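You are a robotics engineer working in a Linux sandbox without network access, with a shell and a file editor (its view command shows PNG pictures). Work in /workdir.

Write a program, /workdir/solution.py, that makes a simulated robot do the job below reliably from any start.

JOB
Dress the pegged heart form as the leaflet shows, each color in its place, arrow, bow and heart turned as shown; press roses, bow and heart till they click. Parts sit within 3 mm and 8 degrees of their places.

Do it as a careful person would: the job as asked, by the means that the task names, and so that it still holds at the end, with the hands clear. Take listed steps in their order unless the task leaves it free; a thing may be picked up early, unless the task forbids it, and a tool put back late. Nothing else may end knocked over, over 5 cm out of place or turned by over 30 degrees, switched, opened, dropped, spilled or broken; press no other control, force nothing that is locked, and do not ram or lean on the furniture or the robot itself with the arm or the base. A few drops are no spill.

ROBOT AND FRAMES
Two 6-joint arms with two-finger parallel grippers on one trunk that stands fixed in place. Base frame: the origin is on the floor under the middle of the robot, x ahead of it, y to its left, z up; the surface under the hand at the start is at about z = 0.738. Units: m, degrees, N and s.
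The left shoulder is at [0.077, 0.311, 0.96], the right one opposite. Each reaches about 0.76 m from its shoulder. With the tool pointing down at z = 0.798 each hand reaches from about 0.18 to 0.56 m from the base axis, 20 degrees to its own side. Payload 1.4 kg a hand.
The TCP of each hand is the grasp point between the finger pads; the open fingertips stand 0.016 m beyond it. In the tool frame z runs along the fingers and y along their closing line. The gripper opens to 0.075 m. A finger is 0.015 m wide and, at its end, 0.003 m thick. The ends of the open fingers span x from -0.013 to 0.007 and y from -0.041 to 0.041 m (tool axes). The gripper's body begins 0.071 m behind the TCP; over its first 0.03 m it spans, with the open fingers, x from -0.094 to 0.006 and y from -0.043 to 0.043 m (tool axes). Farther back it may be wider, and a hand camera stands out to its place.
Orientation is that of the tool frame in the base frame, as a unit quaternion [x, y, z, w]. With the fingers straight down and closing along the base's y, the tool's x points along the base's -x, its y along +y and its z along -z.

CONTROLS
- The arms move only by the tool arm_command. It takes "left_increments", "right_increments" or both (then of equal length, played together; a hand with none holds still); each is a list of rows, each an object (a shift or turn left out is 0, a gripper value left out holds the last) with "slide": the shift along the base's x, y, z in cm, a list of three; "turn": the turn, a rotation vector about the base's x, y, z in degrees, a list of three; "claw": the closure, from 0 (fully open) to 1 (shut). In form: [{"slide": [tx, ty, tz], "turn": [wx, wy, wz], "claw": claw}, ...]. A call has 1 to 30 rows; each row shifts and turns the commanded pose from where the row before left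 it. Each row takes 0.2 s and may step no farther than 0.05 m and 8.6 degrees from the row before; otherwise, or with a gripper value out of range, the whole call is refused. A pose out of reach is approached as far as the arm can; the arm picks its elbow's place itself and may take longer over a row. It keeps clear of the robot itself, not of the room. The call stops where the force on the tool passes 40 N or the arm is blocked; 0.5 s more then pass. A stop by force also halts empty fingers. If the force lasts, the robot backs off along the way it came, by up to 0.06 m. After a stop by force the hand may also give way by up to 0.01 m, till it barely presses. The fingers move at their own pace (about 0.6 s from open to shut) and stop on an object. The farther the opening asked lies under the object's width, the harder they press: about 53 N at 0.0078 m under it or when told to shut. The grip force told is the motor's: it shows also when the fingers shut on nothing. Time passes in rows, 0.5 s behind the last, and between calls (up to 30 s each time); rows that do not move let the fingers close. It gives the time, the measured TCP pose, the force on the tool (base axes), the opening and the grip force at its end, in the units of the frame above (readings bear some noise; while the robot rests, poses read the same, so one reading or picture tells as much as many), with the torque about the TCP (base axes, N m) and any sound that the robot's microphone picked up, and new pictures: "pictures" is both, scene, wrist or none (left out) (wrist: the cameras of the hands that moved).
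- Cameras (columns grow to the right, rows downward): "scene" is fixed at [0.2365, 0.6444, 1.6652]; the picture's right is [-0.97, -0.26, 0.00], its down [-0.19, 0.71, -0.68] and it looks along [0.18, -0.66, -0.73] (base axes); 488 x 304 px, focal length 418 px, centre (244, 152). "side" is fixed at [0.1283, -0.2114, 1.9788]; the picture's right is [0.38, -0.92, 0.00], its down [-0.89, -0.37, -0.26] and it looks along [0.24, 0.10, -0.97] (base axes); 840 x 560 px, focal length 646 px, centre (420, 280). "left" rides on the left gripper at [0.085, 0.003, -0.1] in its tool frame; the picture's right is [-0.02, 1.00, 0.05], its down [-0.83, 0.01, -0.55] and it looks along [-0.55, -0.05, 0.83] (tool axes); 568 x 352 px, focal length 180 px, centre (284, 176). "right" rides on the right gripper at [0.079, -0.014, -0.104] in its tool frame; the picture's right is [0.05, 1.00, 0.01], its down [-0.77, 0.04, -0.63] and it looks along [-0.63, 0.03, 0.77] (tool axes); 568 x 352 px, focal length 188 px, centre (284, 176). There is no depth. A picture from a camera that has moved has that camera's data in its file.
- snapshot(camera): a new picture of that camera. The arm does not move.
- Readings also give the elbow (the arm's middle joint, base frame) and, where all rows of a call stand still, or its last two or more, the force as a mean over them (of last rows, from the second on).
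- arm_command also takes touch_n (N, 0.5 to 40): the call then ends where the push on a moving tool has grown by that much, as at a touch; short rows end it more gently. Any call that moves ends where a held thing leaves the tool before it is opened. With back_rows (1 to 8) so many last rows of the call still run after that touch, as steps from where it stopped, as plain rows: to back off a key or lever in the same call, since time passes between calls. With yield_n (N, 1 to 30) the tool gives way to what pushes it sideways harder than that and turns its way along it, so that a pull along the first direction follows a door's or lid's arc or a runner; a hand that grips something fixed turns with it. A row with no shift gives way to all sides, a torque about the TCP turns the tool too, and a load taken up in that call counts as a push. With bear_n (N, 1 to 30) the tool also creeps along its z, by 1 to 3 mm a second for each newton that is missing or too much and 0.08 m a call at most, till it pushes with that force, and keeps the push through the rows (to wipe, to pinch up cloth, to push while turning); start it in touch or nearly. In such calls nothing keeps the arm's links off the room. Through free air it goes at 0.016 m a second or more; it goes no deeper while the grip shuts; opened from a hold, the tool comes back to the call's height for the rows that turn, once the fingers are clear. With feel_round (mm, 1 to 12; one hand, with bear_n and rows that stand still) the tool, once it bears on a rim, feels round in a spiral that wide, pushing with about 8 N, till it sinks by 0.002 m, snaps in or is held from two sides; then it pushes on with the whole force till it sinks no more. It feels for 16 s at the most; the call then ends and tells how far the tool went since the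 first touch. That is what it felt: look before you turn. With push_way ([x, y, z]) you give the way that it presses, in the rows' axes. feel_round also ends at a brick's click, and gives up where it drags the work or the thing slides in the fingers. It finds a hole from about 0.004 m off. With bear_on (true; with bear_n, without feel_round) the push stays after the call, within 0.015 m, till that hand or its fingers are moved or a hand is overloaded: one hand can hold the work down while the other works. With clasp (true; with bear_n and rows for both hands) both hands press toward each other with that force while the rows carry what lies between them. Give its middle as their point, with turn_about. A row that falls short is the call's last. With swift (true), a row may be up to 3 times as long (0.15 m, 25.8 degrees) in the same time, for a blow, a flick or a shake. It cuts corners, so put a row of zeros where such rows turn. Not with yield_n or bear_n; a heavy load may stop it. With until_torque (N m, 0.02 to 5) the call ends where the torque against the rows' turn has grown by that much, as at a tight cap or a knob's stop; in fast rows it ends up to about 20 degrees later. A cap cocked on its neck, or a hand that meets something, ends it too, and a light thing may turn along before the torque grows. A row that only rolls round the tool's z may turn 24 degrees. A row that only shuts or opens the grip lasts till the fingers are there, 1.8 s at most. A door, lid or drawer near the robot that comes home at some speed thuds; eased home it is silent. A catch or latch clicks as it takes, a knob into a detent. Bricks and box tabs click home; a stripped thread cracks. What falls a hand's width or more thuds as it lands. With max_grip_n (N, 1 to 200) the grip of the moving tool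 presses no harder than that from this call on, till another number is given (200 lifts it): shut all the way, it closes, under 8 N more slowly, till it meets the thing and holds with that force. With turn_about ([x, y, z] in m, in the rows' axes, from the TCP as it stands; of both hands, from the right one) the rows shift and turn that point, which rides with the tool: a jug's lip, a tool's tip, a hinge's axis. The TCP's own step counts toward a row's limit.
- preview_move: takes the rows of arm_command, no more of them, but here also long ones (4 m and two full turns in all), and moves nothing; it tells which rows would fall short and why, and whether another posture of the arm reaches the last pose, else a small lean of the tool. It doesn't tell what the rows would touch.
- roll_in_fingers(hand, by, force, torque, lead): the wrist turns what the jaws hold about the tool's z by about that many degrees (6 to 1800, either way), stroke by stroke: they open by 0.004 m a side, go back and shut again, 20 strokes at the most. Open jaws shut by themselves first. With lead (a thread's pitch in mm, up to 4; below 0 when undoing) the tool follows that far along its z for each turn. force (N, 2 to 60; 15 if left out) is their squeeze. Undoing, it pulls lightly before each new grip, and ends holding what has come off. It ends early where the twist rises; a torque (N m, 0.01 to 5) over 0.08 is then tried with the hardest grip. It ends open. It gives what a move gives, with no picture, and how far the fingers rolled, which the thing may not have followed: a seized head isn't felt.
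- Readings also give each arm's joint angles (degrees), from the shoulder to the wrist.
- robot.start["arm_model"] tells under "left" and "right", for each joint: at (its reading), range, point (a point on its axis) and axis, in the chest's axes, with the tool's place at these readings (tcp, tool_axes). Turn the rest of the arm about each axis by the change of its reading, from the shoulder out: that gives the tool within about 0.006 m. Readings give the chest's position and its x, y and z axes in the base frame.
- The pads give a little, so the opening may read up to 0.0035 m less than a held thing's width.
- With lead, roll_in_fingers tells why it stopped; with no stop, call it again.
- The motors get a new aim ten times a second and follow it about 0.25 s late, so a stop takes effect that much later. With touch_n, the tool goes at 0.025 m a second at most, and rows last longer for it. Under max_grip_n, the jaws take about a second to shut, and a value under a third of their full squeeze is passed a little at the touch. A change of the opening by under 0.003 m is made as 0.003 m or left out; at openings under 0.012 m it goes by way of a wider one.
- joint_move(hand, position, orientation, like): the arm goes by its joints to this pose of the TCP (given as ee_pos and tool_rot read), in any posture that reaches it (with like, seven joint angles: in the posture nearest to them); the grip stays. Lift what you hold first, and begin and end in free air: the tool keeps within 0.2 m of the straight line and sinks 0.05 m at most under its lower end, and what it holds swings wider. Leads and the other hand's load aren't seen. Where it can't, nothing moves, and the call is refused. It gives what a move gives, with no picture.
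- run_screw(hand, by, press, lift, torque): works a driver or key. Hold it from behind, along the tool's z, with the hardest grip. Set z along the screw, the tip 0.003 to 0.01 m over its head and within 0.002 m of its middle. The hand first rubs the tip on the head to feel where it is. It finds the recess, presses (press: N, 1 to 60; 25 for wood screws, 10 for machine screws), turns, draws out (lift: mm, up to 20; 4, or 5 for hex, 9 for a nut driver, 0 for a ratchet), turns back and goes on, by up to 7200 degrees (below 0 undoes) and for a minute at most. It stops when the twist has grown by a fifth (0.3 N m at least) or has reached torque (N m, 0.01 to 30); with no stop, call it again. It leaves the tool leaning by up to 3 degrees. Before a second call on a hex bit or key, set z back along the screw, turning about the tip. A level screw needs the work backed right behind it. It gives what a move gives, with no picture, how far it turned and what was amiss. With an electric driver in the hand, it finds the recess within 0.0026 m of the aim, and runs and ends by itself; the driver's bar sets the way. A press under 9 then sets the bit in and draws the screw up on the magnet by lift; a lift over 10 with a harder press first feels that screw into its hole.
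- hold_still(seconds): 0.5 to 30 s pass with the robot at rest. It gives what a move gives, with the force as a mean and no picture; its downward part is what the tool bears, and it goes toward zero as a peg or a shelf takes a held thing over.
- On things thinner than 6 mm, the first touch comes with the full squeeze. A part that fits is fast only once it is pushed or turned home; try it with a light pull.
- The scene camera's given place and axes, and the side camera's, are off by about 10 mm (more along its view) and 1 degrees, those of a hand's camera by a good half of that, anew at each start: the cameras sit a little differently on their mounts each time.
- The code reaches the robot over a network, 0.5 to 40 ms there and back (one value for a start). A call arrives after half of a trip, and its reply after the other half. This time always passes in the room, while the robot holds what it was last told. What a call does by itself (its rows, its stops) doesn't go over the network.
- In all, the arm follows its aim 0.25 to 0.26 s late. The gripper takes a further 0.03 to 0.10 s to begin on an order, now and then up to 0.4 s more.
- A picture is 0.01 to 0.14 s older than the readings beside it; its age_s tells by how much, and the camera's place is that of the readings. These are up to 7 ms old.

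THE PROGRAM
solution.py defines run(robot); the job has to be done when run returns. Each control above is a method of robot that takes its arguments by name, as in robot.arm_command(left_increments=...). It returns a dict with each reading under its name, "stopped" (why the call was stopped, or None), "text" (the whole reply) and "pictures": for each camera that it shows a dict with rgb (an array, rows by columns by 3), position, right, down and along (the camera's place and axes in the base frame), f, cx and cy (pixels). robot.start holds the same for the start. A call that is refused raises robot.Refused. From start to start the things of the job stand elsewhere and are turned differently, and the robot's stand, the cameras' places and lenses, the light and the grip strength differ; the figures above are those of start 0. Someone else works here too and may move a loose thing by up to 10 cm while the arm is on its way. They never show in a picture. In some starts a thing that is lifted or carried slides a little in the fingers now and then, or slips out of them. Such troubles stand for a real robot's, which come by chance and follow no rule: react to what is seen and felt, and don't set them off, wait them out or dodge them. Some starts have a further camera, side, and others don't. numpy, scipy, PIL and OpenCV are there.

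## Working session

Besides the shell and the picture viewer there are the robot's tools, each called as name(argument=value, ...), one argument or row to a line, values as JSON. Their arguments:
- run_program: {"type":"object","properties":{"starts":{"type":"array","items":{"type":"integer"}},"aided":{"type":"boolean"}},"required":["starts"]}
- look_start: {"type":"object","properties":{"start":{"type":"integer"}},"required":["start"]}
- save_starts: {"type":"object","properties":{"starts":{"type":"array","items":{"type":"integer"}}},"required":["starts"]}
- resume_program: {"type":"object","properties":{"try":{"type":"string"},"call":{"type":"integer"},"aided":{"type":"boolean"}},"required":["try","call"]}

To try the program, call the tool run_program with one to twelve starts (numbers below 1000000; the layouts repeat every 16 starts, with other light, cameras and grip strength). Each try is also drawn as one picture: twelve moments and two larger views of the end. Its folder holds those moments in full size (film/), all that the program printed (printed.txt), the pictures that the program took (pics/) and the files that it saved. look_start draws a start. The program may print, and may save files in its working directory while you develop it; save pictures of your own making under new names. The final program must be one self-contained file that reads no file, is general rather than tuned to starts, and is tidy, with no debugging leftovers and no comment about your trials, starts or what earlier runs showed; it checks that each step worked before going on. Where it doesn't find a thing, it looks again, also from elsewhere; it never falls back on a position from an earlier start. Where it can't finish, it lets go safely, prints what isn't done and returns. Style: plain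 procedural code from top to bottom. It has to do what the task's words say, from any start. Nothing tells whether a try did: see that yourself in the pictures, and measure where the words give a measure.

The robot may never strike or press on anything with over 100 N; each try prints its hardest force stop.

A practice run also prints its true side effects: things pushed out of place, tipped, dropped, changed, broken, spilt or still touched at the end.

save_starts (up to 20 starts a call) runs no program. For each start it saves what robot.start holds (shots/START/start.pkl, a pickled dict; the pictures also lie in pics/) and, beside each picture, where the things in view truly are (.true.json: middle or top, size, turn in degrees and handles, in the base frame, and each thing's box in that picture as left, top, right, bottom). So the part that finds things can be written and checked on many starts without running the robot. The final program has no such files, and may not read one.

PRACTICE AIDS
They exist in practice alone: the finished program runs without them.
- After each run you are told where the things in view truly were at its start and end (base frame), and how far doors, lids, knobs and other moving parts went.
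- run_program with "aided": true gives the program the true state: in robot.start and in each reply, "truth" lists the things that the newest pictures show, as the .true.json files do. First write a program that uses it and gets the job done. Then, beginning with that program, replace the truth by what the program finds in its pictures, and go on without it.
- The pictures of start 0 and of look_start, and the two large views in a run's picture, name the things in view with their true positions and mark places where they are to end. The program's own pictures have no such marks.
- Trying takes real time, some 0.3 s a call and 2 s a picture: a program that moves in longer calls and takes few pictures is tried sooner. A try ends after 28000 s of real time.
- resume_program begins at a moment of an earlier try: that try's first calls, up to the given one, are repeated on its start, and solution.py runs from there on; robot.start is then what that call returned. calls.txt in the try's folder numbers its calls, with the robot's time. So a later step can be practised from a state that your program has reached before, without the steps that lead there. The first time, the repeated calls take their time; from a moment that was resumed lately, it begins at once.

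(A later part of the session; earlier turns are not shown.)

```bash
cd /workdir && cp -r src src_v11 && cat src/10_base.py src/15_shapes.py src/20_arm.py
```

```text
"""Dresses the pegged heart form with roses, arrow, bow and heart, as the leaflet shows.

Poses are 4 x 4 matrices in the base frame. Shapes are given in mm for a kit of nominal size;
the size of the kit at hand is measured.
"""
import itertools

import cv2
import numpy as np
from scipy.optimize import least_squares, linprog
from scipy.spatial.transform import Rotation

MM = 0.001
DEG = np.pi / 180
UP = np.array([0.0, 0.0, 1.0])
DOWN = np.diag([-1.0, 1.0, -1.0])
inv = np.linalg.inv
norm = np.linalg.norm


# ---------------------------------------------------------------- geometry

def spin(axis, angle):
    """Rotation matrix about the x (0), y (1) or z (2) axis."""
    c, s = np.cos(angle), np.sin(angle)
    if axis == 0:
        return np.array([[1, 0, 0], [0, c, -s], [0, s, c]])
    if axis == 1:
        return np.array([[c, 0, s], [0, 1, 0], [-s, 0, c]])
    return np.array([[c, -s, 0], [s, c, 0], [0, 0, 1]])


def frame(point, rotation=np.eye(3)):
    pose = np.eye(4)
    pose[:3, :3] = rotation
    pose[:3, 3] = point
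    return pose


def rotation_of(vector):
    return cv2.Rodrigues(np.array(vector, float))[0]


def vector_of(rotation):
    return Rotation.from_matrix(rotation).as_rotvec()


def twist(change):
    """Pose from a shift and a rotation vector."""
    return frame(change[:3], rotation_of(change[3:6]))


def nudged(pose, change):
    """The pose shifted along, and turned about its own origin round, the base axes."""
    return frame(pose[:3, 3] + change[:3], rotation_of(change[3:6]) @ pose[:3, :3])


def between(start, end):
    """The change that nudges one pose to another."""
    return np.r_[end[:3, 3] - start[:3, 3], vector_of(end[:3, :3] @ start[:3, :3].T)]


def raised(pose, height):
    return frame(pose[:3, 3] + height * UP, pose[:3, :3])


def carry(pose, points):
    return np.asarray(points) @ pose[:3, :3].T + pose[:3, 3]


def heading(pose):
    return np.arctan2(pose[1, 0], pose[0, 0])


def lean(pose):
    return np.arccos(np.clip(pose[2, 2], -1, 1))


def unit(vectors):
    return vectors / (norm(vectors, axis=-1, keepdims=True) + 1e-12)


def jacobian(function, x, step=1e-5):
    value = function(x)
    return value, np.array([(function(x + step * e) - value) / step for e in np.eye(len(x))]).T


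def circle(radius, centre=(0, 0), count=24):
    angles = np.arange(count) * 2 * np.pi / count
    return np.c_[np.cos(angles), np.sin(angles)] * radius + centre


def layers(outline, *heights):
    """Copies of a flat outline at the given heights."""
    return np.vstack([np.c_[outline, np.full(len(outline), float(z))] for z in heights])


def depth_in(outline, point):
    """How far a point lies inside an outline, seen from above."""
    return cv2.pointPolygonTest(outline, (float(point[0]), float(point[1])), True)


def box(xs, ys, zs):
    return np.array(list(itertools.product(xs, ys, zs)), float)


def turned(*profile):
    """Corners of a round body, from its radii and their heights."""
    return np.vstack([layers(circle(radius), height) for radius, height in profile])


# ---------------------------------------------------------------- the kit

# The form's frame lies in its top face, with y from the tip to the lobes. Leaves (x, y, slant) and pegs
# run anticlockwise from the tip.
RIGHT_LEAVES = np.array([[20.1, -100.6, -31.3], [60.3, -60.4, -59.2], [99.9, -19.5, -29.6], [125.2, 28.2, -26.5],
                         [117.4, 79.4, 43.6], [77.2, 112.1, 58.0], [25.5, 109.5, -52.4]])
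LEAVES = np.vstack([RIGHT_LEAVES, RIGHT_LEAVES[::-1] * [-1, 1, -1]])
RIGHT_PEGS = np.array([[0, -120.6], [40.2, -80.4], [80.4, -40.2], [119.3, 1.1], [131.2, 55.3], [103.6, 103.5],
                       [50.8, 120.8], [0, 98.4]])
PEGS = np.vstack([RIGHT_PEGS, RIGHT_PEGS[6:0:-1] * [-1, 1]])
PEG_RADIUS, PEG_TOP, FORM_HEIGHT = 2.5, 9.2, 20
LOBE_CENTRE, LOBE_RADIUS, HALF_BAND = np.array([54.9, 43.4]), 77.1, 22.0


def band_line(offset, sweep=115, length=0.98):
    """Points and outward normals along the form's band, that far outside its middle line."""
    angles = np.linspace(-45, sweep, 16) * DEG
    normals = np.c_[np.cos(angles), np.sin(angles)]
    points = LOBE_CENTRE + normals * (LOBE_RADIUS + offset)
    run = np.linspace(0.05, length, 14)[:, None] * (LOBE_CENTRE[0] + LOBE_RADIUS * normals[0, 0])
    points, normals = np.vstack([points, points[0] - run]), np.vstack([normals, normals[0] + 0 * run])
    return np.vstack([points, points * [-1, 1]]), np.vstack([normals, normals * [-1, 1]])


def form_edges():
    """The edges in the form's top face: for each kind its map's name, points and outward normals."""
    t = np.linspace(-0.75, 0.75, 6)
    points, normals = [], []
    for (x, y, slant), side in itertools.product(LEAVES, (1, -1)):
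        turn = spin(2, slant * DEG)[:2, :2]
        points.append(np.c_[16.5 * t, side * 7 * (1 - t * t)] @ turn.T + [x, y])
        normals.append(unit(np.c_[14 * t / 16.5, side + 0 * t]) @ turn.T)
    outer, inner = band_line(HALF_BAND), band_line(-HALF_BAND, 125, 0.85)
    return [("green", layers(np.vstack(points), 0), layers(np.vstack(normals), 0)),
            ("warm", layers(np.vstack([outer[0], inner[0]]), 0), layers(np.vstack([outer[1], -inner[1]]), 0))]


FORM_EDGES, BAND = form_edges(), layers(band_line(HALF_BAND)[0], 0, -FORM_HEIGHT)

# A part's frame lies in its bottom face, at its hole; the arrow's lies under its peg, with x toward the head.
# Its shape is a list of convex pieces, each with the name of the map in which it stands out.
HEART_LOBE = np.array([[6, -15.3], [21.9, 0.3], [24.8, 6.4], [25.5, 9.7], [25.2, 13.1], [24, 16.3], [22, 19.2],
                       [19.2, 21.4], [16, 22.7], [12.5, 22.9], [9.2, 22.1], [6.2, 20.5], [3.8, 18.4], [2, 15.8],
                       [0, 9.7], [0, -15.3]])
BOW_LOOP = np.array([[9.9, 5.3], [28.3, 6.6], [32.6, 2.7], [34.4, -11.7], [29.2, -18.2], [7.8, -4.8]])
BOW_TAIL = np.array([[9.1, -7.5], [25.1, -39.9], [16.7, -36.5], [13.2, -44.5], [2.1, -11.4]])
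FEATHER = np.array([[-156.4, 0], [-168.3, 19.4], [-139.7, 19.4], [-127.8, 8.2], [-127.8, 0]])
SHAFT = np.linspace(-127.8, 132.2, 9)
ARROW_TOP, ARROW_PEG_TOP, ARROW_HOLES = 11.7, 6.7, np.array([[116.0, 0], [-116.0, 0]])
BLOOM_WIDTH, BLOOM_HEIGHT, SOCKET_WIDTH, SOCKET_HEIGHT = 44, 27, 23, 5
MIDDLES = {"rose": BLOOM_HEIGHT, "heart": 7.5, "bow": 9, "arrow": 0}
SIDE_LEANS = {"rose": 62 * DEG, "heart": 90 * DEG}
HEART_ON_EDGE = [spin(0, 90 * DEG) @ spin(2, turn * DEG) for turn in (46.6, -46.6, 180)]
ROSE_TILTS = {0: 0.0, 30: 0.25, 62: 0.15, 98: 0.25, 148: 0.15, 180: 0.15}    # how a rose may lie, each with a penalty
SHAPES = {
    "rose": [("dark green", turned((11.5, 0), (11.5, 14.1))),
             ("pale", turned((11.5, 14.1), (22.5, 27), (17.6, 33), (7, 38)))],
    "heart": [("red", layers(outline, 0, 15))
              for outline in (HEART_LOBE, HEART_LOBE * [-1, 1], [[6, -15.3], [-6, -15.3], [0, -22.9], [0, 0]])],
    "bow": [("teal", turned((8.6, 0), (10.5, 12), (9.9, 17), (7, 21.5)))]
    + [("teal", layers(BOW_LOOP * [side, 1], 0.4, 16.8)) for side in (1, -1)]
    + [("teal", layers(BOW_TAIL[corners] * [side, 1], 1.8, 2.6))
       for side in (1, -1) for corners in ([0, 1, 2, 4], [0, 2, 3, 4])],
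    "arrow": [("pale", layers([[a, 8.2], [b, 8.2], [a, -8.2], [b, -8.2]], ARROW_TOP)) for a, b in zip(SHAFT, SHAFT[1:])]
    + [("pale", layers(outline, ARROW_TOP))
       for outline in (FEATHER, FEATHER * [1, -1], [[132.2, 20.2], [132.2, -20.2], [168.2, 0]])]
    + [("dark", layers(circle(2.8, hole), ARROW_TOP + 0.01)) for hole in ARROW_HOLES]}
MATERIALS = {"red rose": "red", "pink rose": "pale", "cream rose": "pale",
             "heart": "red", "bow": "teal", "arrow": "pale"}

# The room that a part takes, as round-ended bars: the two ends, the radius, bottom and top.
BULK = {"rose": [((0, 0), (0, 0), 12, 0, 38), ((0, 0), (0, 0), 18, 16, 36), ((0, 0), (0, 0), 22.5, 22, 33)],
        "heart": [((-12, 10), (12, 10), 13.5, 0, 15), ((0, -11), (0, 0), 12, 0, 15)],
        "bow": [((-22, -5), (22, -5), 13, 0, 17), ((0, 0), (0, 0), 10.5, 0, 22), ((-13, -32), (13, -32), 12, 0, 2.5)],
        "arrow": [((-160, 0), (160, 0), 8.2, 0, 12), ((-152, 0), (-143, 0), 22, 0, 12), ((142, 0), (142, 0), 21, 0, 12),
                  ((0, 0), (0, 0), 2.5, 0, 21)],
        "form": [(a, b, HALF_BAND, -FORM_HEIGHT, 0) for a, b in zip(PEGS, np.roll(PEGS, 1, 0))]
        + [(peg, peg, PEG_RADIUS, 0, PEG_TOP) for peg in PEGS]}

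TABLE_HEIGHT, BOARD_THICKNESS = 0.738, 8.7 * MM    # the first is only a guess to begin the measuring with
LEAFLET_WIDTH, LEAFLET_HEIGHT, LEAFLET_LEAN = 0.4, 0.3, 25 * DEG

# The leaflet's steps: which part goes where in the form's frame (x, y, z in mm, turn).
ARROW_RUN, ARROW_MIDDLE = PEGS[4] - PEGS[12], (PEGS[4] + PEGS[12]) / 2
STEPS = [(colour + " rose", (*PEGS[peg], 0, 0))
         for colour, pegs in (("red", (3, 11, 0)), ("cream", (5, 9, 1, 13)), ("pink", (6, 8, 2, 10))) for peg in pegs]
STEPS += [("arrow", (*ARROW_MIDDLE, 0, np.arctan2(ARROW_RUN[1], ARROW_RUN[0]))), ("bow", (*PEGS[7], 0, 0)),
          ("heart", (*ARROW_MIDDLE, ARROW_TOP, 0))]


# ---------------------------------------------------------------- arms

LINKS = np.array([[0, 0, 0], [20, 0, 0], [0, 0, 264], [245, 0, 60], [0, 0, -74], [0, 0, 0]]) * MM
AXES = (2, 1, 1, 1, 0, 2)
WRIST_TO_TCP = np.array([44, 0, 166.3]) * MM
LOWEST = np.array([-140, -88, -72, -178, -88, -118]) * DEG
HIGHEST = np.array([140, 118, 85, -2, 88, 118]) * DEG
FRICTION = np.array([0.35, 0.58, 1.1, 0.8, 0.6, 0.6]) * DEG        # by how much a joint trails its aim
BACKLASH = np.array([0.17, 0.09, 0.03, 0.05, 0.12, 0.07]) * DEG    # by how much a link trails its motor
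FLEX = np.array([0, 0.06, 0.15, 0.3, 0.17, 0]) * DEG               # per N m of the arm's own weight
STIFFNESS = np.array([80, 80, 80, 10, 10, 10])                     # N m for each radian off the aim
OPENING = 75 * MM
PLATE_FRONT = 0.16                                                 # of the plate on which the arms stand


def chain(arm, joints):
    """Tool pose, joint places and joint axes of the ideal arm."""
    point, rotation, places, axes = arm["base"], np.eye(3), [], []
    for link, axis, angle in zip(LINKS, AXES, joints):
        point = point + rotation @ link
        rotation = rotation @ spin(axis, angle)
        places.append(point)
        axes.append(rotation[:, axis])
    rotation = rotation @ DOWN
    return frame(point + rotation @ WRIST_TO_TCP, rotation), np.array(places), np.array(axes)


def stance_of(arm, pose):
    """A tool pose as the arm's swing, the wrist's reach and height, and its pitch, yaw and roll."""
    wrist = pose[:3, 3] - pose[:3, :3] @ WRIST_TO_TCP - arm["base"]
    swing = np.arctan2(wrist[1], wrist[0])
    m = spin(2, -swing) @ pose[:3, :3] @ DOWN
    pitch = np.arctan2(m[0, 2], m[2, 2])
    reach = np.hypot(wrist[0], wrist[1]) - LINKS[1, 0] - LINKS[4, 2] * np.sin(pitch)
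    height = wrist[2] - LINKS[4, 2] * np.cos(pitch)
    return np.array([swing, reach, height, pitch, -np.arcsin(np.clip(m[1, 2], -1, 1)), np.arctan2(m[1, 0], m[1, 1])])


def joints_of(stance):
    """Joint angles of a stance; out of reach, those of the arm stretched toward it."""
    swing, reach, height, pitch, yaw, roll = stance
    upper, fore = LINKS[2, 2], np.hypot(LINKS[3, 0], LINKS[3, 2])
    bend = np.arccos(np.clip((reach ** 2 + height ** 2 - upper ** 2 - fore ** 2) / (2 * upper * fore), -1, 1))
    shoulder = np.arctan2(reach, height) - np.arctan2(fore * np.sin(bend), upper + fore * np.cos(bend))
    elbow = bend - np.arctan2(LINKS[3, 0], LINKS[3, 2])
    return np.array([swing, shoulder, elbow, pitch - shoulder - elbow, yaw, roll])


def joint_room(joints):
    """How far the joint nearest to an end of its range is from it."""
    return min((joints - LOWEST).min(), (HIGHEST - joints).min())


def weight_torques(arm, joints):
    pose, places, axes = chain(arm, joints)
    middles = np.vstack([(places[1:4] + places[2:5]) / 2, places[4] + 0.055 * pose[:3, 2]])
    borne = np.array([1.3, 1.0, 0.45, 1.0]) * 9.8 * (np.arange(6)[:, None] <= np.array([1, 2, 3, 5]))
    lever = borne @ middles - borne.sum(1)[:, None] * places
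    return axes[:, 1] * lever[:, 0] - axes[:, 0] * lever[:, 1]


def friction(arm, joints):
    """By how much the joints trail their aims; the shoulder does so the more, the more it bears."""
    return FRICTION + np.eye(6)[1] * 0.085 * DEG * np.abs(weight_torques(arm, joints))


def joint_errors(arm, joints, slack, errors):
    return errors[:6] + (FLEX + np.r_[0, errors[9:13], 0]) * weight_torques(arm, joints) - BACKLASH * slack


def true_pose(arm, joints, slack=0.0, errors=None):
    """Where the tool truly is at these readings, by the arm's measured errors."""
    errors = arm["errors"] if errors is None else errors
    pose = chain(arm, joints + joint_errors(arm, joints, slack, errors))[0]
    pose[:3, 3] += errors[6:9]
    return pose


def readings_for(arm, pose):
    """The joint readings at which the tool truly has this pose."""
    joints = joints_of(stance_of(arm, frame(pose[:3, 3] - arm["errors"][6:9], pose[:3, :3])))
    return joints - joint_errors(arm, joints, 0.0, arm["errors"])


def motion_matrix(arm, joints, point):
    """Shift of a point that rides with the tool, and the tool's turn, for a turn of each joint."""
    _, places, axes = chain(arm, joints)
    return np.vstack([np.cross(axes, point - places).T, axes.T])


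def take_readings(arm, reply):
    name = arm["name"]
    signs = [-1, 1, 1, 1, 1, 1] if name == "left" else [1, 1, 1, 1, -1, -1]
    joints = (np.delete(reply[name + "_joint angles"], 2) - [0, 0, 90, 90, 90, 0]) * DEG * signs
    read = frame(reply[name + "_ee_pos"], Rotation.from_quat(reply[name + "_tool_rot"]).as_matrix())
    chest = frame(reply["chest position"], Rotation.from_matrix(np.transpose(reply["chest axes"])).as_matrix())
    read = frame(arm["chest"]) @ inv(chest) @ read
    pose = chain(arm, joints)[0]
    weights = np.repeat([5.0, 0.5], 3)
    system = np.vstack([weights[:, None] * motion_matrix(arm, joints, pose[:3, 3]), np.eye(6)])
    joints = joints + np.linalg.lstsq(system, np.r_[weights * between(pose, read), np.zeros(6)], rcond=None)[0]
    arm["slack"] = np.clip(arm["slack"] + (joints - arm.get("joints", joints)) / BACKLASH, -1, 1)
    arm.update(joints=joints, angles=list(reply[name + "_joint angles"]), width=reply[name + "_gripper_width"],
               force=np.array(reply[name + "_ft_force"]), pose=true_pose(arm, joints, arm["slack"]))
    if arm["load"]:
        arm["load"]["pose"] = arm["pose"] @ arm["grip"]
    arm["picture"] = reply.get("pictures", {}).get(name)
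    arm["clicks"] += "snap" in reply["text"] or "click" in reply["text"]


def new_arm(robot, name):
    start = robot.start
    foot = start["arm_model"][name]["point"][0]
    arm = dict(robot=robot, name=name, side=1 if name == "left" else -1, errors=np.zeros(13), slack=np.zeros(6),
               base=np.array(start["chest position"]) + [foot[0], foot[1], 0], chest=start["chest position"],
               clicks=0, load=None, plan=None, failures=[], balance=np.ones(3, np.float32))
    take_readings(arm, start)
    picture = arm["picture"]
    axes = Rotation.from_matrix(np.array([picture["right"], picture["down"], picture["along"]]).T).as_matrix()
    arm["mount"] = inv(chain(arm, arm["joints"])[0]) @ frame(picture["position"], axes)
    arm.update(aim=arm["joints"].copy(), field=np.arctan(picture["cy"] / picture["f"]))
    return arm


def rows_for(arm, aims):
    """Rows that take the commanded pose through these joint aims, each with the aim at its end."""
    rows, last = [], arm["aim"]
    for aim in aims:
        for count in itertools.count(2):
            stages = np.linspace(last, aim, count)
            steps = [between(chain(arm, a)[0], chain(arm, b)[0]) for a, b in zip(stages, stages[1:])]
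            if all(norm(step[:3]) < 0.048 and norm(step[3:]) < 8.4 * DEG for step in steps):
                break
        rows += [(dict(slide=(step[:3] * 100).tolist(), turn=(step[3:] / DEG).tolist()), stage)
                 for step, stage in zip(steps, stages[1:])]
        last = aim
    return rows


def play(arm, rows, **options):
    reply = arm["robot"].arm_command(**{arm["name"] + "_increments": rows}, **options)
    take_readings(arm, reply)
    return reply


def within_range(joints):
    """The nearest aim that the arm can take; where the elbow can't stretch, the shoulder keeps the hand's height."""
    limited = np.clip(joints, LOWEST + 0.3 * DEG, HIGHEST - 0.3 * DEG)
    return limited - np.eye(6)[1] * max(limited[2] - joints[2], 0) / 2


def reset_aim(arm):
    """Sets the commanded pose to the present one, so that it is known exactly."""
    arm["aim"] = within_range(arm["joints"])
    pose = chain(arm, arm["aim"])[0]
    try:
        take_readings(arm, arm["robot"].joint_move(hand=arm["name"], position=pose[:3, 3].tolist(), like=arm["angles"],
                                                   orientation=Rotation.from_matrix(pose[:3, :3]).as_quat().tolist()))
    except arm["robot"].Refused:
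        arm["aim"] = arm["joints"].copy()


def command(arm, aims, width=None, picture=False, touching=False):
    """Plays joint aims, a row apart. A stop of the robot is raised, or where a touch is meant, given back."""
    aims = [within_range(aim) for aim in aims]
    while aims:
        rows, aims = map(list, zip(*rows_for(arm, aims)))
        if width is not None:
            rows[0]["claw"] = float(np.clip(1 - width / OPENING, 0, 1))
        reply = play(arm, rows[:30], pictures="wrist" if picture and len(rows) <= 30 else "none")
        arm["aim"], aims = aims[:30][-1], aims[30:]
        if reply["stopped"] or "out of reach" in reply["text"]:
            reset_aim(arm)
        if reply["stopped"] and touching:
            return reply["stopped"]
        if reply["stopped"]:
            raise RuntimeError(reply["stopped"])
    return None


def stay(arm, rows=1, **options):
    command(arm, [arm["aim"]] * rows, **options)


def follow(arm, path, rest=1, **options):
    """Goes through joint readings, aiming each joint ahead by what its friction holds back, and ends without strain."""
    aims, last, lead = [], arm["joints"], np.zeros(6)
    for joints in path:
        lead = np.where(np.abs(joints - last) > 0.05 * DEG, friction(arm, joints) * np.sign(joints - last), 0.8 * lead)
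        aims.append(joints + lead)
        last = joints
    command(arm, aims + aims[-1:] * rest + [last], **options)


def glide(arm, goal, step=0.012, **options):
    """Takes the tool along a straight line."""
    start = arm["pose"]
    change = between(start, goal)
    count = int(max(norm(change[:3]) / step, norm(change[3:]) / (5 * DEG))) + 1
    follow(arm, [readings_for(arm, nudged(start, change * (i + 1) / count)) for i in range(count)], **options)


def shift_joints(arm, change, **options):
    """Turns some joints a little, while friction holds the others."""
    aim = arm["aim"] + change
    command(arm, [aim + np.sign(change) * friction(arm, aim)] * 3 + [aim], **options)


def is_blocked(arm):
    """Whether the hand presses on something and stays well behind its aim."""
    return norm(arm["force"]) > 6 and norm(between(chain(arm, arm["joints"])[0], chain(arm, arm["aim"])[0])[:3]) > 0.015


def steer(arm, grip, goal, lever, tolerance, above=0.0):
    """Brings a frame that rides with the tool to a goal, by the shoulder and the wrist, whose joints move finely.

    The heading counts as at the end of the lever. Told to stay above the goal, it stops where the shoulder alone can
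    let the frame down on it."""
    weights = np.array([1, 1, 1, 0, 0, lever])
    tolerances = np.r_[1, max(tolerance, above / 2), 1, [tolerance] * 3]
    for _ in range(8):
        if is_blocked(arm):
            note("BLOCKED", arm["force"])  #D
            command(arm, np.linspace(arm["aim"], arm["joints"], 3)[1:])
            break
        pose = arm["pose"] @ grip
        effect = weights[:, None] * motion_matrix(arm, arm["joints"], pose[:3, 3]) * [0, 1, 0, 1, 1, lever > 0]
        change = np.linalg.lstsq(effect, weights * between(pose, goal), rcond=1e-6)[0]
        change[1] += above / effect[2, 1]
        misses = np.abs(change) * norm(effect, axis=0) / tolerances
        if misses.max() < 1:
            break
        shift_joints(arm, np.clip(0.8 * change * (misses > 0.7), -4 * DEG, 4 * DEG))
    note("steered", _, locals().get("misses"))  #D
```

```bash
cd /workdir && cat src/50_parts.py src/55_find.py
```

```text
# ---------------------------------------------------------------- finding the parts

FLAT = np.array([8 * MM, 8 * MM, 0.3 * MM, 0.1 * DEG, 0.1 * DEG, 10 * DEG])
LYING = {"rose": FLAT, "heart": FLAT, "bow": FLAT, "arrow": FLAT + [0, 0, 0.5 * MM, 0, 0.3 * DEG, 0]}
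LEVERS = {"rose": 0.0, "heart": 0.02, "bow": 0.02, "arrow": 0.116}    # how far out a part's heading matters


def pieces_of(world, kind):
    return [(name, corners * world["scale"] * MM) for name, corners in SHAPES[kind]]


def middle_of(world, name, pose):
    return carry(pose, np.vstack([corners for _, corners in pieces_of(world, name.split()[-1])]).mean(0))


def in_hand(view):
    """The view as seen from the tool frame."""
    return dict(view, camera=inv(view["tool"]) @ view["camera"])


def outline_of(view, pieces, pose, kind):
    """A part's outline; that of a bloom counts for little, as its petals are uneven."""
    return [(name, points, normals * (0.15 if (kind, name) == ("rose", "pale") else 1))
            for name, points, normals in silhouette(view, pieces, pose)]


def fit_part(world, kind, pose, views, spread, reaches, pivot=None):
    """Lays a part's outline on pictures. Gives its pose, and the share of the outline that fits."""
    pieces = pieces_of(world, kind)
    pose, _, fitting, tried = fit_edges(views, lambda view, placed: outline_of(view, pieces, placed, kind), pose,
                                        pose if pivot is None else pivot, spread, reaches)
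    return pose, fitting / tried


def best_fit(fits):
    return max(fits, key=lambda fit: fit[1])


def overlay(world, view, name, pose, reach):
    """Slides a part's colours over a picture. Gives the best shift (pixels), the area that agrees there less that
    which doesn't, the area in view, and the whole area."""
    eye = view["camera"][:3, 3]
    pieces = [({"dark green": 2, "dark": 3}.get(edge, 1), carry(pose, corners))
              for edge, corners in pieces_of(world, name.split()[-1])]
    pixels = np.clip(project(view, np.vstack([corners for _, corners in pieces])), -100, 800)
    low, size = np.floor(pixels.min(0)), np.int32(np.ptp(pixels, axis=0)) + 2
    labels = np.zeros(size[::-1], np.uint8)
    for label, corners in sorted(pieces, key=lambda piece: (piece[0] == 3, -norm(piece[1].mean(0) - eye))):
        hull = cv2.convexHull(np.int32(np.round(np.clip(project(view, corners) - low, -2000, 2000) * 8)))
        cv2.fillConvexPoly(labels, hull, label, shift=3)
    way = middle_of(world, name, pose) - eye
    reach = int(np.ceil(reach * view["f"] / norm(way)))
    window = np.dstack(np.meshgrid(*(np.arange(-reach, length + reach) for length in size))) + low
    free = sample(view["free"], window)
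    colour, socket, ground = (material(view, shown, window) for shown in (MATERIALS[name], "socket", "ground"))
    if name in ("pink rose", "cream rose"):    # in the shade, petals look like the form's band
        band = sample(np.float32(cover(view, [carry(world["form"], BAND * world["scale"] * MM)], 6)), window)
        colour = np.maximum(colour, material(view, "warm", window) * (1 - 0.55 * band))
    gains = sum(cv2.matchTemplate(agreement * free, np.float32(labels == label), cv2.TM_CCORR)
                for label, agreement in ((1, 2 * colour - 1 - socket), (2, 3 * socket - ground), (3, 6 - 16 * colour)))
    areas = np.array([gains.max(), free[reach:-reach, reach:-reach][labels > 0].sum(), (labels > 0).sum()])
    shift = np.argwhere(gains >= areas[0] - 0.02 * areas[1]).mean(0)[::-1] - reach
    return shift, *(areas * (way @ view["camera"][:3, 2]) ** 3 / norm(way) / view["f"] ** 2)


def fit_colours(world, name, pose, views, reach, ways=np.diag([0.05, 0.05, 0])):
    """Shifts a part along three ways, each as long as it is likely, till its colours lie on the pictures.

    Gives its pose, how well they agree (from -1 to 1), and the mean area by which they do."""
    middle, matches = middle_of(world, name, pose), []
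    for view in views:
        shift, gain, seen, whole = overlay(world, view, name, pose, reach)
        if seen > 0.2 * whole > 0:
            matches.append((view, project(view, middle) + shift, gain, seen))
    if not matches:
        return pose, -1.0, 0.0

    def misses(x):
        return np.concatenate([(project(view, middle + x @ ways) - pixel) * max(gain / seen, 0.1)
                               for view, pixel, gain, seen in matches])
    change = robust_step(misses, np.zeros(3), np.ones(3), 1.0)[0]
    gain, seen = np.mean([match[2:] for match in matches], 0)
    return frame(pose[:3, 3] + change @ ways, pose[:3, :3]), gain / seen, gain


def lacks_socket(world, views, pose):
    """Whether pictures from the side show no socket under a bloom, so that the rose can't be lying so."""
    socket, bloom = (carry(pose, corners) for _, corners in pieces_of(world, "rose"))
    views = [view for view in views if abs(unit(view["camera"][:3, 3] - pose[:3, 3]) @ pose[:3, 2]) < 0.66]
    due = sum((view["free"] * cover(view, [socket]) * ~cover(view, [bloom, bloom - 4 * MM * pose[:3, 2]])).sum()
              for view in views)
    shown = sum((view["free"] * cover(view, [socket], 3) * material(view, "socket")).sum() for view in views)
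    return shown < 0.1 * due - 10


def shows_hole(world, views, pose):
    """Whether pictures show a hole in the upper face of a heart that lies flat, so that it is upside down."""
    top = carry(pose, UP * MIDDLES["heart"] * world["scale"] * MM) + UP * MIDDLES["heart"] * MM
    middle, ring = (top + layers(points, 0) * MM for points in (np.vstack([circle(1), circle(3)]), circle(7)))
    shades = [sample(view["rgb"], project(view, middle))[:, 0].min()
              / (1 + np.percentile(sample(view["rgb"], project(view, ring))[:, 0], 20))
              for view in best_views(views, top, 3)]
    note("hole", np.array(shades))  #D
    return np.median(shades or [1]) < 0.8


def hidden_by(world, view, parts, margin=2):
    """The view with these parts masked out."""
    pieces = [carry(part["pose"], corners) for part in parts for _, corners in pieces_of(world, part["kind"])]
    return dict(view, free=view["free"] * ~cover(view, pieces, margin))


def ends_of(world, part, pose):
    return carry(pose, np.array([[-1, 0, 0], [1, 0, 0]]) * LEVERS[part["kind"]] * world["scale"])


def unhidden(world, view, part):
    """The view without the parts that stand in front of this one, or that look like it."""
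    def distance(each):
        return norm(each["pose"][:2, 3] - view["camera"][:2, 3])
    return hidden_by(world, view, [each for each in world["parts"] if each is not part and each["kind"] != "arrow" and (
        distance(each) < distance(part) or MATERIALS[each["name"]] == MATERIALS[part["name"]])], 1)


def fit_work(world, view, pose, pivot):
    """Lays the form, with its bare pegs and the parts that are on it, on a picture."""
    mounted, size = [part for part in world["parts"] if "place" in part], world["scale"] * MM
    pieces = [("dark green", layers(circle(PEG_RADIUS - 0.1, peg, 10), 0, 8.2) * size) for peg in PEGS]
    pieces += [("bloom" if (part["kind"], name) == ("rose", "pale") else name, carry(part["place"], corners))
               for part in mounted for name, corners in pieces_of(world, part["kind"])]

    def edges(view, placed):
        free = np.float32(~cover(view, [carry(placed, corners) for _, corners in pieces], 3))
        outlines = [outline for outline in silhouette(view, pieces, placed, 3.0) if outline[0] != "bloom"]
        for name, points, normals in form_outline(view, placed, world["scale"]):
            seen = sample(free, project(view, carry(placed, points))[:, None])[:, 0] > 0.9
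            outlines.append((name, points[seen], normals[seen]))
        return outlines
    view = hidden_by(world, view, [part for part in world["parts"] if "place" not in part], 4)
    pose, _, fitting, tried = fit_edges([view], edges, pose, pivot, np.repeat([4 * MM, 0.7 * DEG], 3), (7, 4, 2, 1.5))
    return pose, fitting / max(tried, 50)



# ---------------------------------------------------------------- searching the table

CELL, CORNER, CELLS = 2.5 * MM, np.array([-0.05, -1.05]), (420, 760)


def top_view(views, names, height):
    """Maps of materials on a level plane, blended from all pictures; steep and near ones count most."""
    sums = np.zeros((len(names) + 1, *CELLS[::-1]), np.float32)
    for view in views:
        size = view["free"].shape[::-1]
        lens = np.array([[view["f"], 0, view["centre"][0]], [0, view["f"], view["centre"][1]], [0, 0, 1]])
        warp = lens @ inv(view["camera"])[:3] @ [[CELL, 0, CORNER[0]], [0, CELL, CORNER[1]], [0, 0, height], [0, 0, 1]]
        steep = -unit(rays(view, np.dstack(np.meshgrid(*np.linspace(0, size, 30).T))))[..., 2]
        worth = (steep - 0.3).clip(0) ** 2 / (view["camera"][2, 3] - height)
        weight = view["free"] * cv2.resize(np.float32(worth), size)
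        sums += [cv2.warpPerspective(image, warp, CELLS, flags=cv2.INTER_LINEAR | cv2.WARP_INVERSE_MAP)
                 for image in [weight] + [weight * material(view, name) for name in names]]
    return sums[1:] / (sums[0] + 0.01)


def footprint(outlines, corner=CORNER, cells=CELLS, margin=0.0):
    """Mask of convex outlines, seen from above."""
    mask = np.ones(cells[::-1], np.uint8)
    for outline in outlines:
        cv2.fillConvexPoly(mask, cv2.convexHull(np.int32(np.round((outline[:, :2] - corner) / CELL * 8))), 0, shift=3)
    return cv2.distanceTransform(mask, cv2.DIST_L2, 3) <= margin / CELL


def match_outline(image, outlines, yaws, gap, rim):
    """For each cell, how much more the image shows inside a shape than in a rim round it, and at which yaw."""
    half = int((norm(np.vstack(outlines)[:, :2], axis=1).max() + gap + rim) / CELL) + 1
    scores, turns = np.full(image.shape, -1.0, np.float32), np.zeros(image.shape)
    for yaw in yaws:
        inside, near, far = (footprint([outline @ spin(2, yaw).T for outline in outlines], -half * CELL,
                                       (2 * half + 1,) * 2, margin) for margin in (0, gap, gap + rim))
        score = cv2.filter2D(image, -1, np.float32(inside / inside.sum() - (far ^ near) / (far ^ near).sum()))
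        turns[score > scores] = yaw
        scores = np.maximum(score, scores)
    return scores, turns


def peaks(scores, turns, count, apart):
    """The best matches that lie apart from each other: score and pose on the floor."""
    for _ in range(count):
        _, score, _, cell = cv2.minMaxLoc(scores)
        yield score, frame([*(CORNER + np.array(cell) * CELL), 0], spin(2, turns[cell[::-1]]))
        cv2.circle(scores, cell, int(apart / CELL), -1, -1)


def form_footprint(world, margin):
    return footprint([carry(world["form"], BAND * world["scale"] * MM)], margin=margin)


def region_round_form(world, image):
    """The convex outline of the area that a map shows round the form."""
    area, form = cv2.morphologyEx(np.uint8(image > 0.5), cv2.MORPH_OPEN, np.ones((5, 5))), form_footprint(world, 0)
    labels = cv2.connectedComponents(cv2.dilate(area | form, np.ones((15, 15))))[1]
    cells = np.argwhere(area * (labels == labels[form][0]))[:, ::-1]
    return cv2.convexHull(np.float32(cells * CELL + CORNER))[:, 0]


def map_room(world, views):
    """Finds the outlines of board and table, and the leaflet, which leans back behind the form."""
    board, ground = top_view(views, ["board"], world["board"])[0], top_view(views, ["ground"], world["table"])[0]
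    world["board outline"] = cv2.boxPoints(cv2.minAreaRect(region_round_form(world, board)))
    world["table outline"] = region_round_form(world, ground)
    foot, yaws = box((-LEAFLET_WIDTH / 2, LEAFLET_WIDTH / 2), (0, 0.03), (0,)), np.arange(-40, 41, 2) * DEG
    scores, turns = match_outline(np.where(form_footprint(world, 0.015), 0, 1 - ground), [foot],
                                  heading(world["form"]) + yaws, 0, 0.02)
    scores *= footprint([carry(world["form"], box((-0.3, 0.3), (0.1, 0.4), (0,)))])
    world["leaflet"] = raised(next(peaks(scores, turns, 1, 0))[1], world["table"])
    middle = world["leaflet"] @ frame([0, 0, 0], spin(0, -LEAFLET_LEAN)) @ frame([0, 0.09, LEAFLET_HEIGHT / 2])
    world["furniture"] = [block(middle, [LEAFLET_WIDTH / 2 + 0.01, 0.1, LEAFLET_HEIGHT / 2])]


def ground_height(world, point):
    probe = np.r_[point[:2], world["board"] + MM, 0][None]
    if gaps_to(blocks_of("form", world["form"], world["scale"]), probe).min() < 0:
        return world["form"][2, 3]
    return world["board" if depth_in(world["board outline"], point) > 0 else "table"]


def resting(world, kind, point, rotation):
    """The pose of a part that touches the ground, with its middle, or a rose with its bloom, over a point."""
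    if kind == "arrow":
        return arrow_at_rest(world, frame(point, spin(2, heading(rotation))))
    lowest = min((corners @ rotation[2]).min() for _, corners in pieces_of(world, kind))
    foot = point - rotation[:, 2] * MIDDLES[kind] * world["scale"] * MM
    return frame([*foot[:2], ground_height(world, point) - lowest], rotation)


def arrow_at_rest(world, pose):
    """Sinks the arrow till its middle is lowest; across the board's edge it comes to lie aslant."""
    outline = np.vstack([corners for _, corners in pieces_of(world, "arrow")[:-2]]) * [1, 1, 0]
    heights = [ground_height(world, point) for point in carry(pose, outline)]
    slope_x, slope_y, height = linprog(UP, -(outline + UP), np.negative(heights), bounds=(None, None)).x
    return frame([*pose[:2, 3], height], pose[:3, :3] @ rotation_of([slope_y, -slope_x, 0]))


def best_views(views, point, count):
    """The nearest pictures that show a point freely."""
    def distance(view):
        return norm(view["camera"][:3, 3] - point)
    around = layers(circle(0.02, count=6), 0) + point
    views = [view for view in views if sample(view["free"], project(view, around)[:, None]).mean() > 0.8]
    views.sort(key=distance)
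    return [view for view in views[:count] if distance(view) < distance(views[0]) + 0.22]


def settle_rose(world, name, point, views):
    """Tells from pictures how the rose near a point lies: upright, on its bloom, or on its side."""
    def tried(point, yaw, tilt, reach):
        pose = resting(world, "rose", point, spin(2, yaw * DEG) @ spin(1, tilt * DEG))
        pose, _, gain = fit_colours(world, name, pose, views, reach)
        score = gain / (0.8 * BLOOM_WIDTH * size) ** 2 - ROSE_TILTS[tilt]
        score -= 0.3 * (tilt == 0 and lacks_socket(world, views, pose))
        return dict(score=score, yaw=yaw, tilt=tilt, pose=pose, point=carry(pose, UP * BLOOM_HEIGHT * size))

    def best(ways):
        return max(ways, key=lambda way: way["score"])
    size = world["scale"] * MM
    rough = [best(tried(point, yaw, tilt, 0.015) for yaw in (range(0, 360, 45) if tilt % 180 else [0]))
             for tilt in ROSE_TILTS]
    fine = [best(tried(way["point"], way["yaw"] + turn, way["tilt"], 0.003)
                 for turn in (range(-24, 25, 8) if way["tilt"] % 180 else [0]))
            for way in rough if way["score"] > best(rough)["score"] - 0.15]
    note("rose", [(w["tilt"], round(w["score"], 2)) for w in rough + fine])  #D
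    return best(fine)["pose"]


def settle_flat(world, kind, guess, views):
    """Tells from pictures how the flat part near a pose lies; the heart may stand on edge or lie upside down."""
    def tried(face):
        starts = [resting(world, kind, point, guess[:3, :3] @ spin(2, turn * DEG) @ face)
                  for turn in range(0, 360, 180 if kind == "arrow" else 30)]
        pose, share = best_fit(fit_part(world, kind, start, views, LYING[kind], (6, 4, 2, 1.5), frame(start[:3, 3]))
                               for start in starts)
        note("face", kind, round(lean(face) / DEG), share)  #D
        pose = resting(world, kind, carry(pose, middle), spin(2, heading(pose[:3, :3] @ face.T)) @ face)
        return pose, share - 0.05 * lean(face)
    middle = UP * MIDDLES[kind] * world["scale"] * MM
    point = carry(guess, middle)
    pose, _ = best_fit(map(tried, [np.eye(3)] + HEART_ON_EDGE * (kind == "heart")))
    if kind == "heart" and lean(pose) < 15 * DEG and shows_hole(world, views, pose):
        return pose @ frame(2 * middle, spin(1, np.pi))
    return pose


def candidates(world, views, name, count):
    """Poses at which the pictures show one of so many loose parts that look like this one, the surest first."""
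    kind, size = name.split()[-1], world["scale"] * MM
    views = [hidden_by(world, view, world["parts"], 1) for view in views]
    if kind == "rose":
        images = [top_view(views, [MATERIALS[name], "socket"], world["board"] + height * size) for height in (6, 22)]
        images = [np.maximum(bloom, socket * ramp(cv2.blur(bloom, (15, 15)), 0.15, 0.35)) for bloom, socket in images]
        scores, turns = np.max([match_outline(image, [layers(circle(18), 0) * size], [0], 0.008, 0.01)
                                for image in images], 0)
    else:
        shown, step = {"arrow": ("white", 2), "bow": ("teal", 10), "heart": ("scarlet", 10)}[kind]
        scores, turns = match_outline(top_view(views, [shown], world["board"] + 9 * size)[0],
                                      [corners for _, corners in pieces_of(world, kind)],
                                      np.arange(0, 180 if kind == "arrow" else 360, step) * DEG, 0.003, 0.01)
    taken = [carry(part["pose"], corners) for part in world["parts"] for _, corners in pieces_of(world, part["kind"])]
    taken.append(carry(world["leaflet"], box((-LEAFLET_WIDTH / 2, LEAFLET_WIDTH / 2), (0.005, 0.5), (0,))))
    scores *= (footprint([world["table outline"]], margin=0.01) & footprint([world["board outline"]], margin=0.3)
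               & ~footprint(taken, margin=0.005))
    found = [dict(kind=kind, pose=resting(world, kind, pose[:3, 3], pose[:3, :3]))
             for score, pose in peaks(scores, turns, 12 if kind == "rose" else 3, 0.034) if score > 0.25]
    for guess in found:
        pose = guess["pose"]
        seen = best_views(views, middle_of(world, name, pose), 6)
        if kind == "rose":
            rivals = [other for other in found[:count] if other is not guess]
            seen = [hidden_by(world, view, rivals, 0) for view in seen]
            pose = settle_rose(world, name, pose[:3, 3], seen)
        else:
            pose = settle_flat(world, kind, pose, seen)
        agreement = fit_colours(world, name, pose, seen, 0.003)[1]
        note("found", name, pose[:3, 3] * 100, round(heading(pose) / DEG), round(lean(pose) / DEG), agreement)  #D
        others, core = part_blocks(world, world["parts"]), np.r_[middle_of(world, name, pose), 5 * MM][None]
        if agreement > 0.1 and not (kind == "rose" and others and gaps_to(others, core).min() < 0):
            yield pose


def pinkness(world, views, pose):
    """The share of a pale bloom that is pink."""
    bloom = carry(pose, pieces_of(world, "rose")[1][1])
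    masks = [(view, cover(view, [bloom]) * view["free"])
             for view in best_views(views, middle_of(world, "rose", pose), 5)]
    return np.median([(material(view, "pink") * mask).sum() / (1 + (material(view, "pale") * mask).sum())
                      for view, mask in masks])


def loose_parts(world):
    return [part for part in world["parts"] if "place" not in part]


def forget(world, parts):
    world["parts"] = [part for part in world["parts"] if not any(part is each for each in parts)]


def lacking(world, name):
    return sum(step[0] == name for step in STEPS) - sum(part["name"] == name for part in world["parts"])


def find_parts(world, views):
    """Finds the parts whose whereabouts are not known."""
    for names in (["arrow"], ["bow"], ["heart"], ["red rose"], ["cream rose", "pink rose"]):
        poses = candidates(world, views, names[0], sum(lacking(world, name) for name in names))
        while any(lacking(world, name) for name in names) and (pose := next(poses, None)) is not None:
            name = names[int(len(names) > 1 and pinkness(world, views, pose) > 0.3)]
            len(names) > 1 and note("pinkness", pinkness(world, views, pose))  #D
            if lacking(world, name):
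                world["parts"].append({"name": name, "kind": name.split()[-1], "pose": pose, "seen close": False})


def look_again(world, parts, *views):
    """Searches for these parts anew, in given pictures and in new ones from close by where the first of them was."""
    point = middle_of(world, parts[0]["name"], parts[0]["pose"])
    near = nearest_arm(world, point)
    views = [*views, *study(world, near, point, 0.02, 4), *study(world, other_arm(world, near), point, 0.02, 2)]
    forget(world, parts)
    known = len(world["parts"])
    find_parts(world, views)
    for part in world["parts"][known:]:
        part["seen close"] = norm(part["pose"][:3, 3] - point) < 0.06


def find_form_again(world, views):
    """Corrects the form's pose, in case that it was moved."""
    size = world["scale"] * MM
    leaves = [layers(circle(1) * [14, 7] @ spin(2, slant * DEG)[:2, :2].T + [x, y], 0) * size for x, y, slant in LEAVES]
    scores, turns = match_outline(top_view(views, ["socket"], world["form"][2, 3])[0], leaves,
                                  heading(world["form"]) + np.arange(-45, 46, 1.5) * DEG, 0.003, 0.006)
    scores *= footprint([world["form"][None, :3, 3]], margin=0.15)
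    score, pose = next(peaks(scores, turns, 1, 0))
    change = between(world["form"], pose)
    note("form again", score, show(change))  #D
    if score > 0.15 and (norm(change[:2]) > 5 * MM or abs(change[5]) > 2 * DEG):
        move_form(world, pose)


def move_form(world, pose):
    """Notes that the form, with all that is on it, has slid over the board to a pose."""
    world["form"] = nudged(world["form"], between(world["form"], pose) * [1, 1, 0, 0, 0, 1])
    for part in world["parts"]:
        if "place" in part:
            part["pose"] = world["form"] @ part["place"]


def arrow_on_form(world, view, part, goal):
    """The pose of the arrow over its place; at either end it may lie on the peg's top."""
    view, spread = unhidden(world, view, part), np.array([0.3 * MM, 3 * MM, 4 * MM, 0.5 * DEG, 2 * DEG, 1.5 * DEG])
    starts = [goal @ frame(UP * (head + tail) / 2 * MM, spin(1, (tail - head) / norm(ARROW_RUN)))
              for head, tail in itertools.product((0, PEG_TOP), repeat=2)]
    return best_fit(fit_part(world, "arrow", start, [view], spread, (5, 3, 2, 1.5)) for start in starts)[0]


def arrow_miss(world, view, part):
    """How far the picture shows the worse end of the mounted arrow from its seat."""
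    parts = [dict(kind="arrow", pose=part["pose"]) if each is part else each for each in world["parts"]]
    goal = fit_work(dict(world, parts=parts), view, world["form"], part["pose"])[0] @ part["place"]
    pose = arrow_on_form(world, view, part, goal)
    return norm(ends_of(world, part, pose) - ends_of(world, part, goal), axis=1).max()


def is_astray(world, views, part):
    """Whether the pictures show that a mounted part is not in its place, or the arrow not down on both its pegs."""
    arrow, middle = part["kind"] == "arrow", middle_of(world, part["name"], part["pose"])
    views = best_views(views, middle, 4) or views * (arrow and len(views) == 1)
    misses = [arrow_miss(world, view, part) if arrow else 0 for view in views]
    _, agreement, area = fit_colours(world, part["name"], part["pose"], views, 0.006)
    note("mounted", part["name"], len(views), np.array(misses) / MM, agreement)  #D
    return area != 0 and (agreement < -0.1 or np.percentile(misses, 25) > 5 * MM)


def take_stock(world):
    """Looks over the whole table and finds the form and all loose parts anew."""
    views = survey(world)
    find_form_again(world, views)
    forget(world, loose_parts(world))
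    forget(world, [part for part in world["parts"] if is_astray(world, views, part)])
    find_parts(world, views)
```

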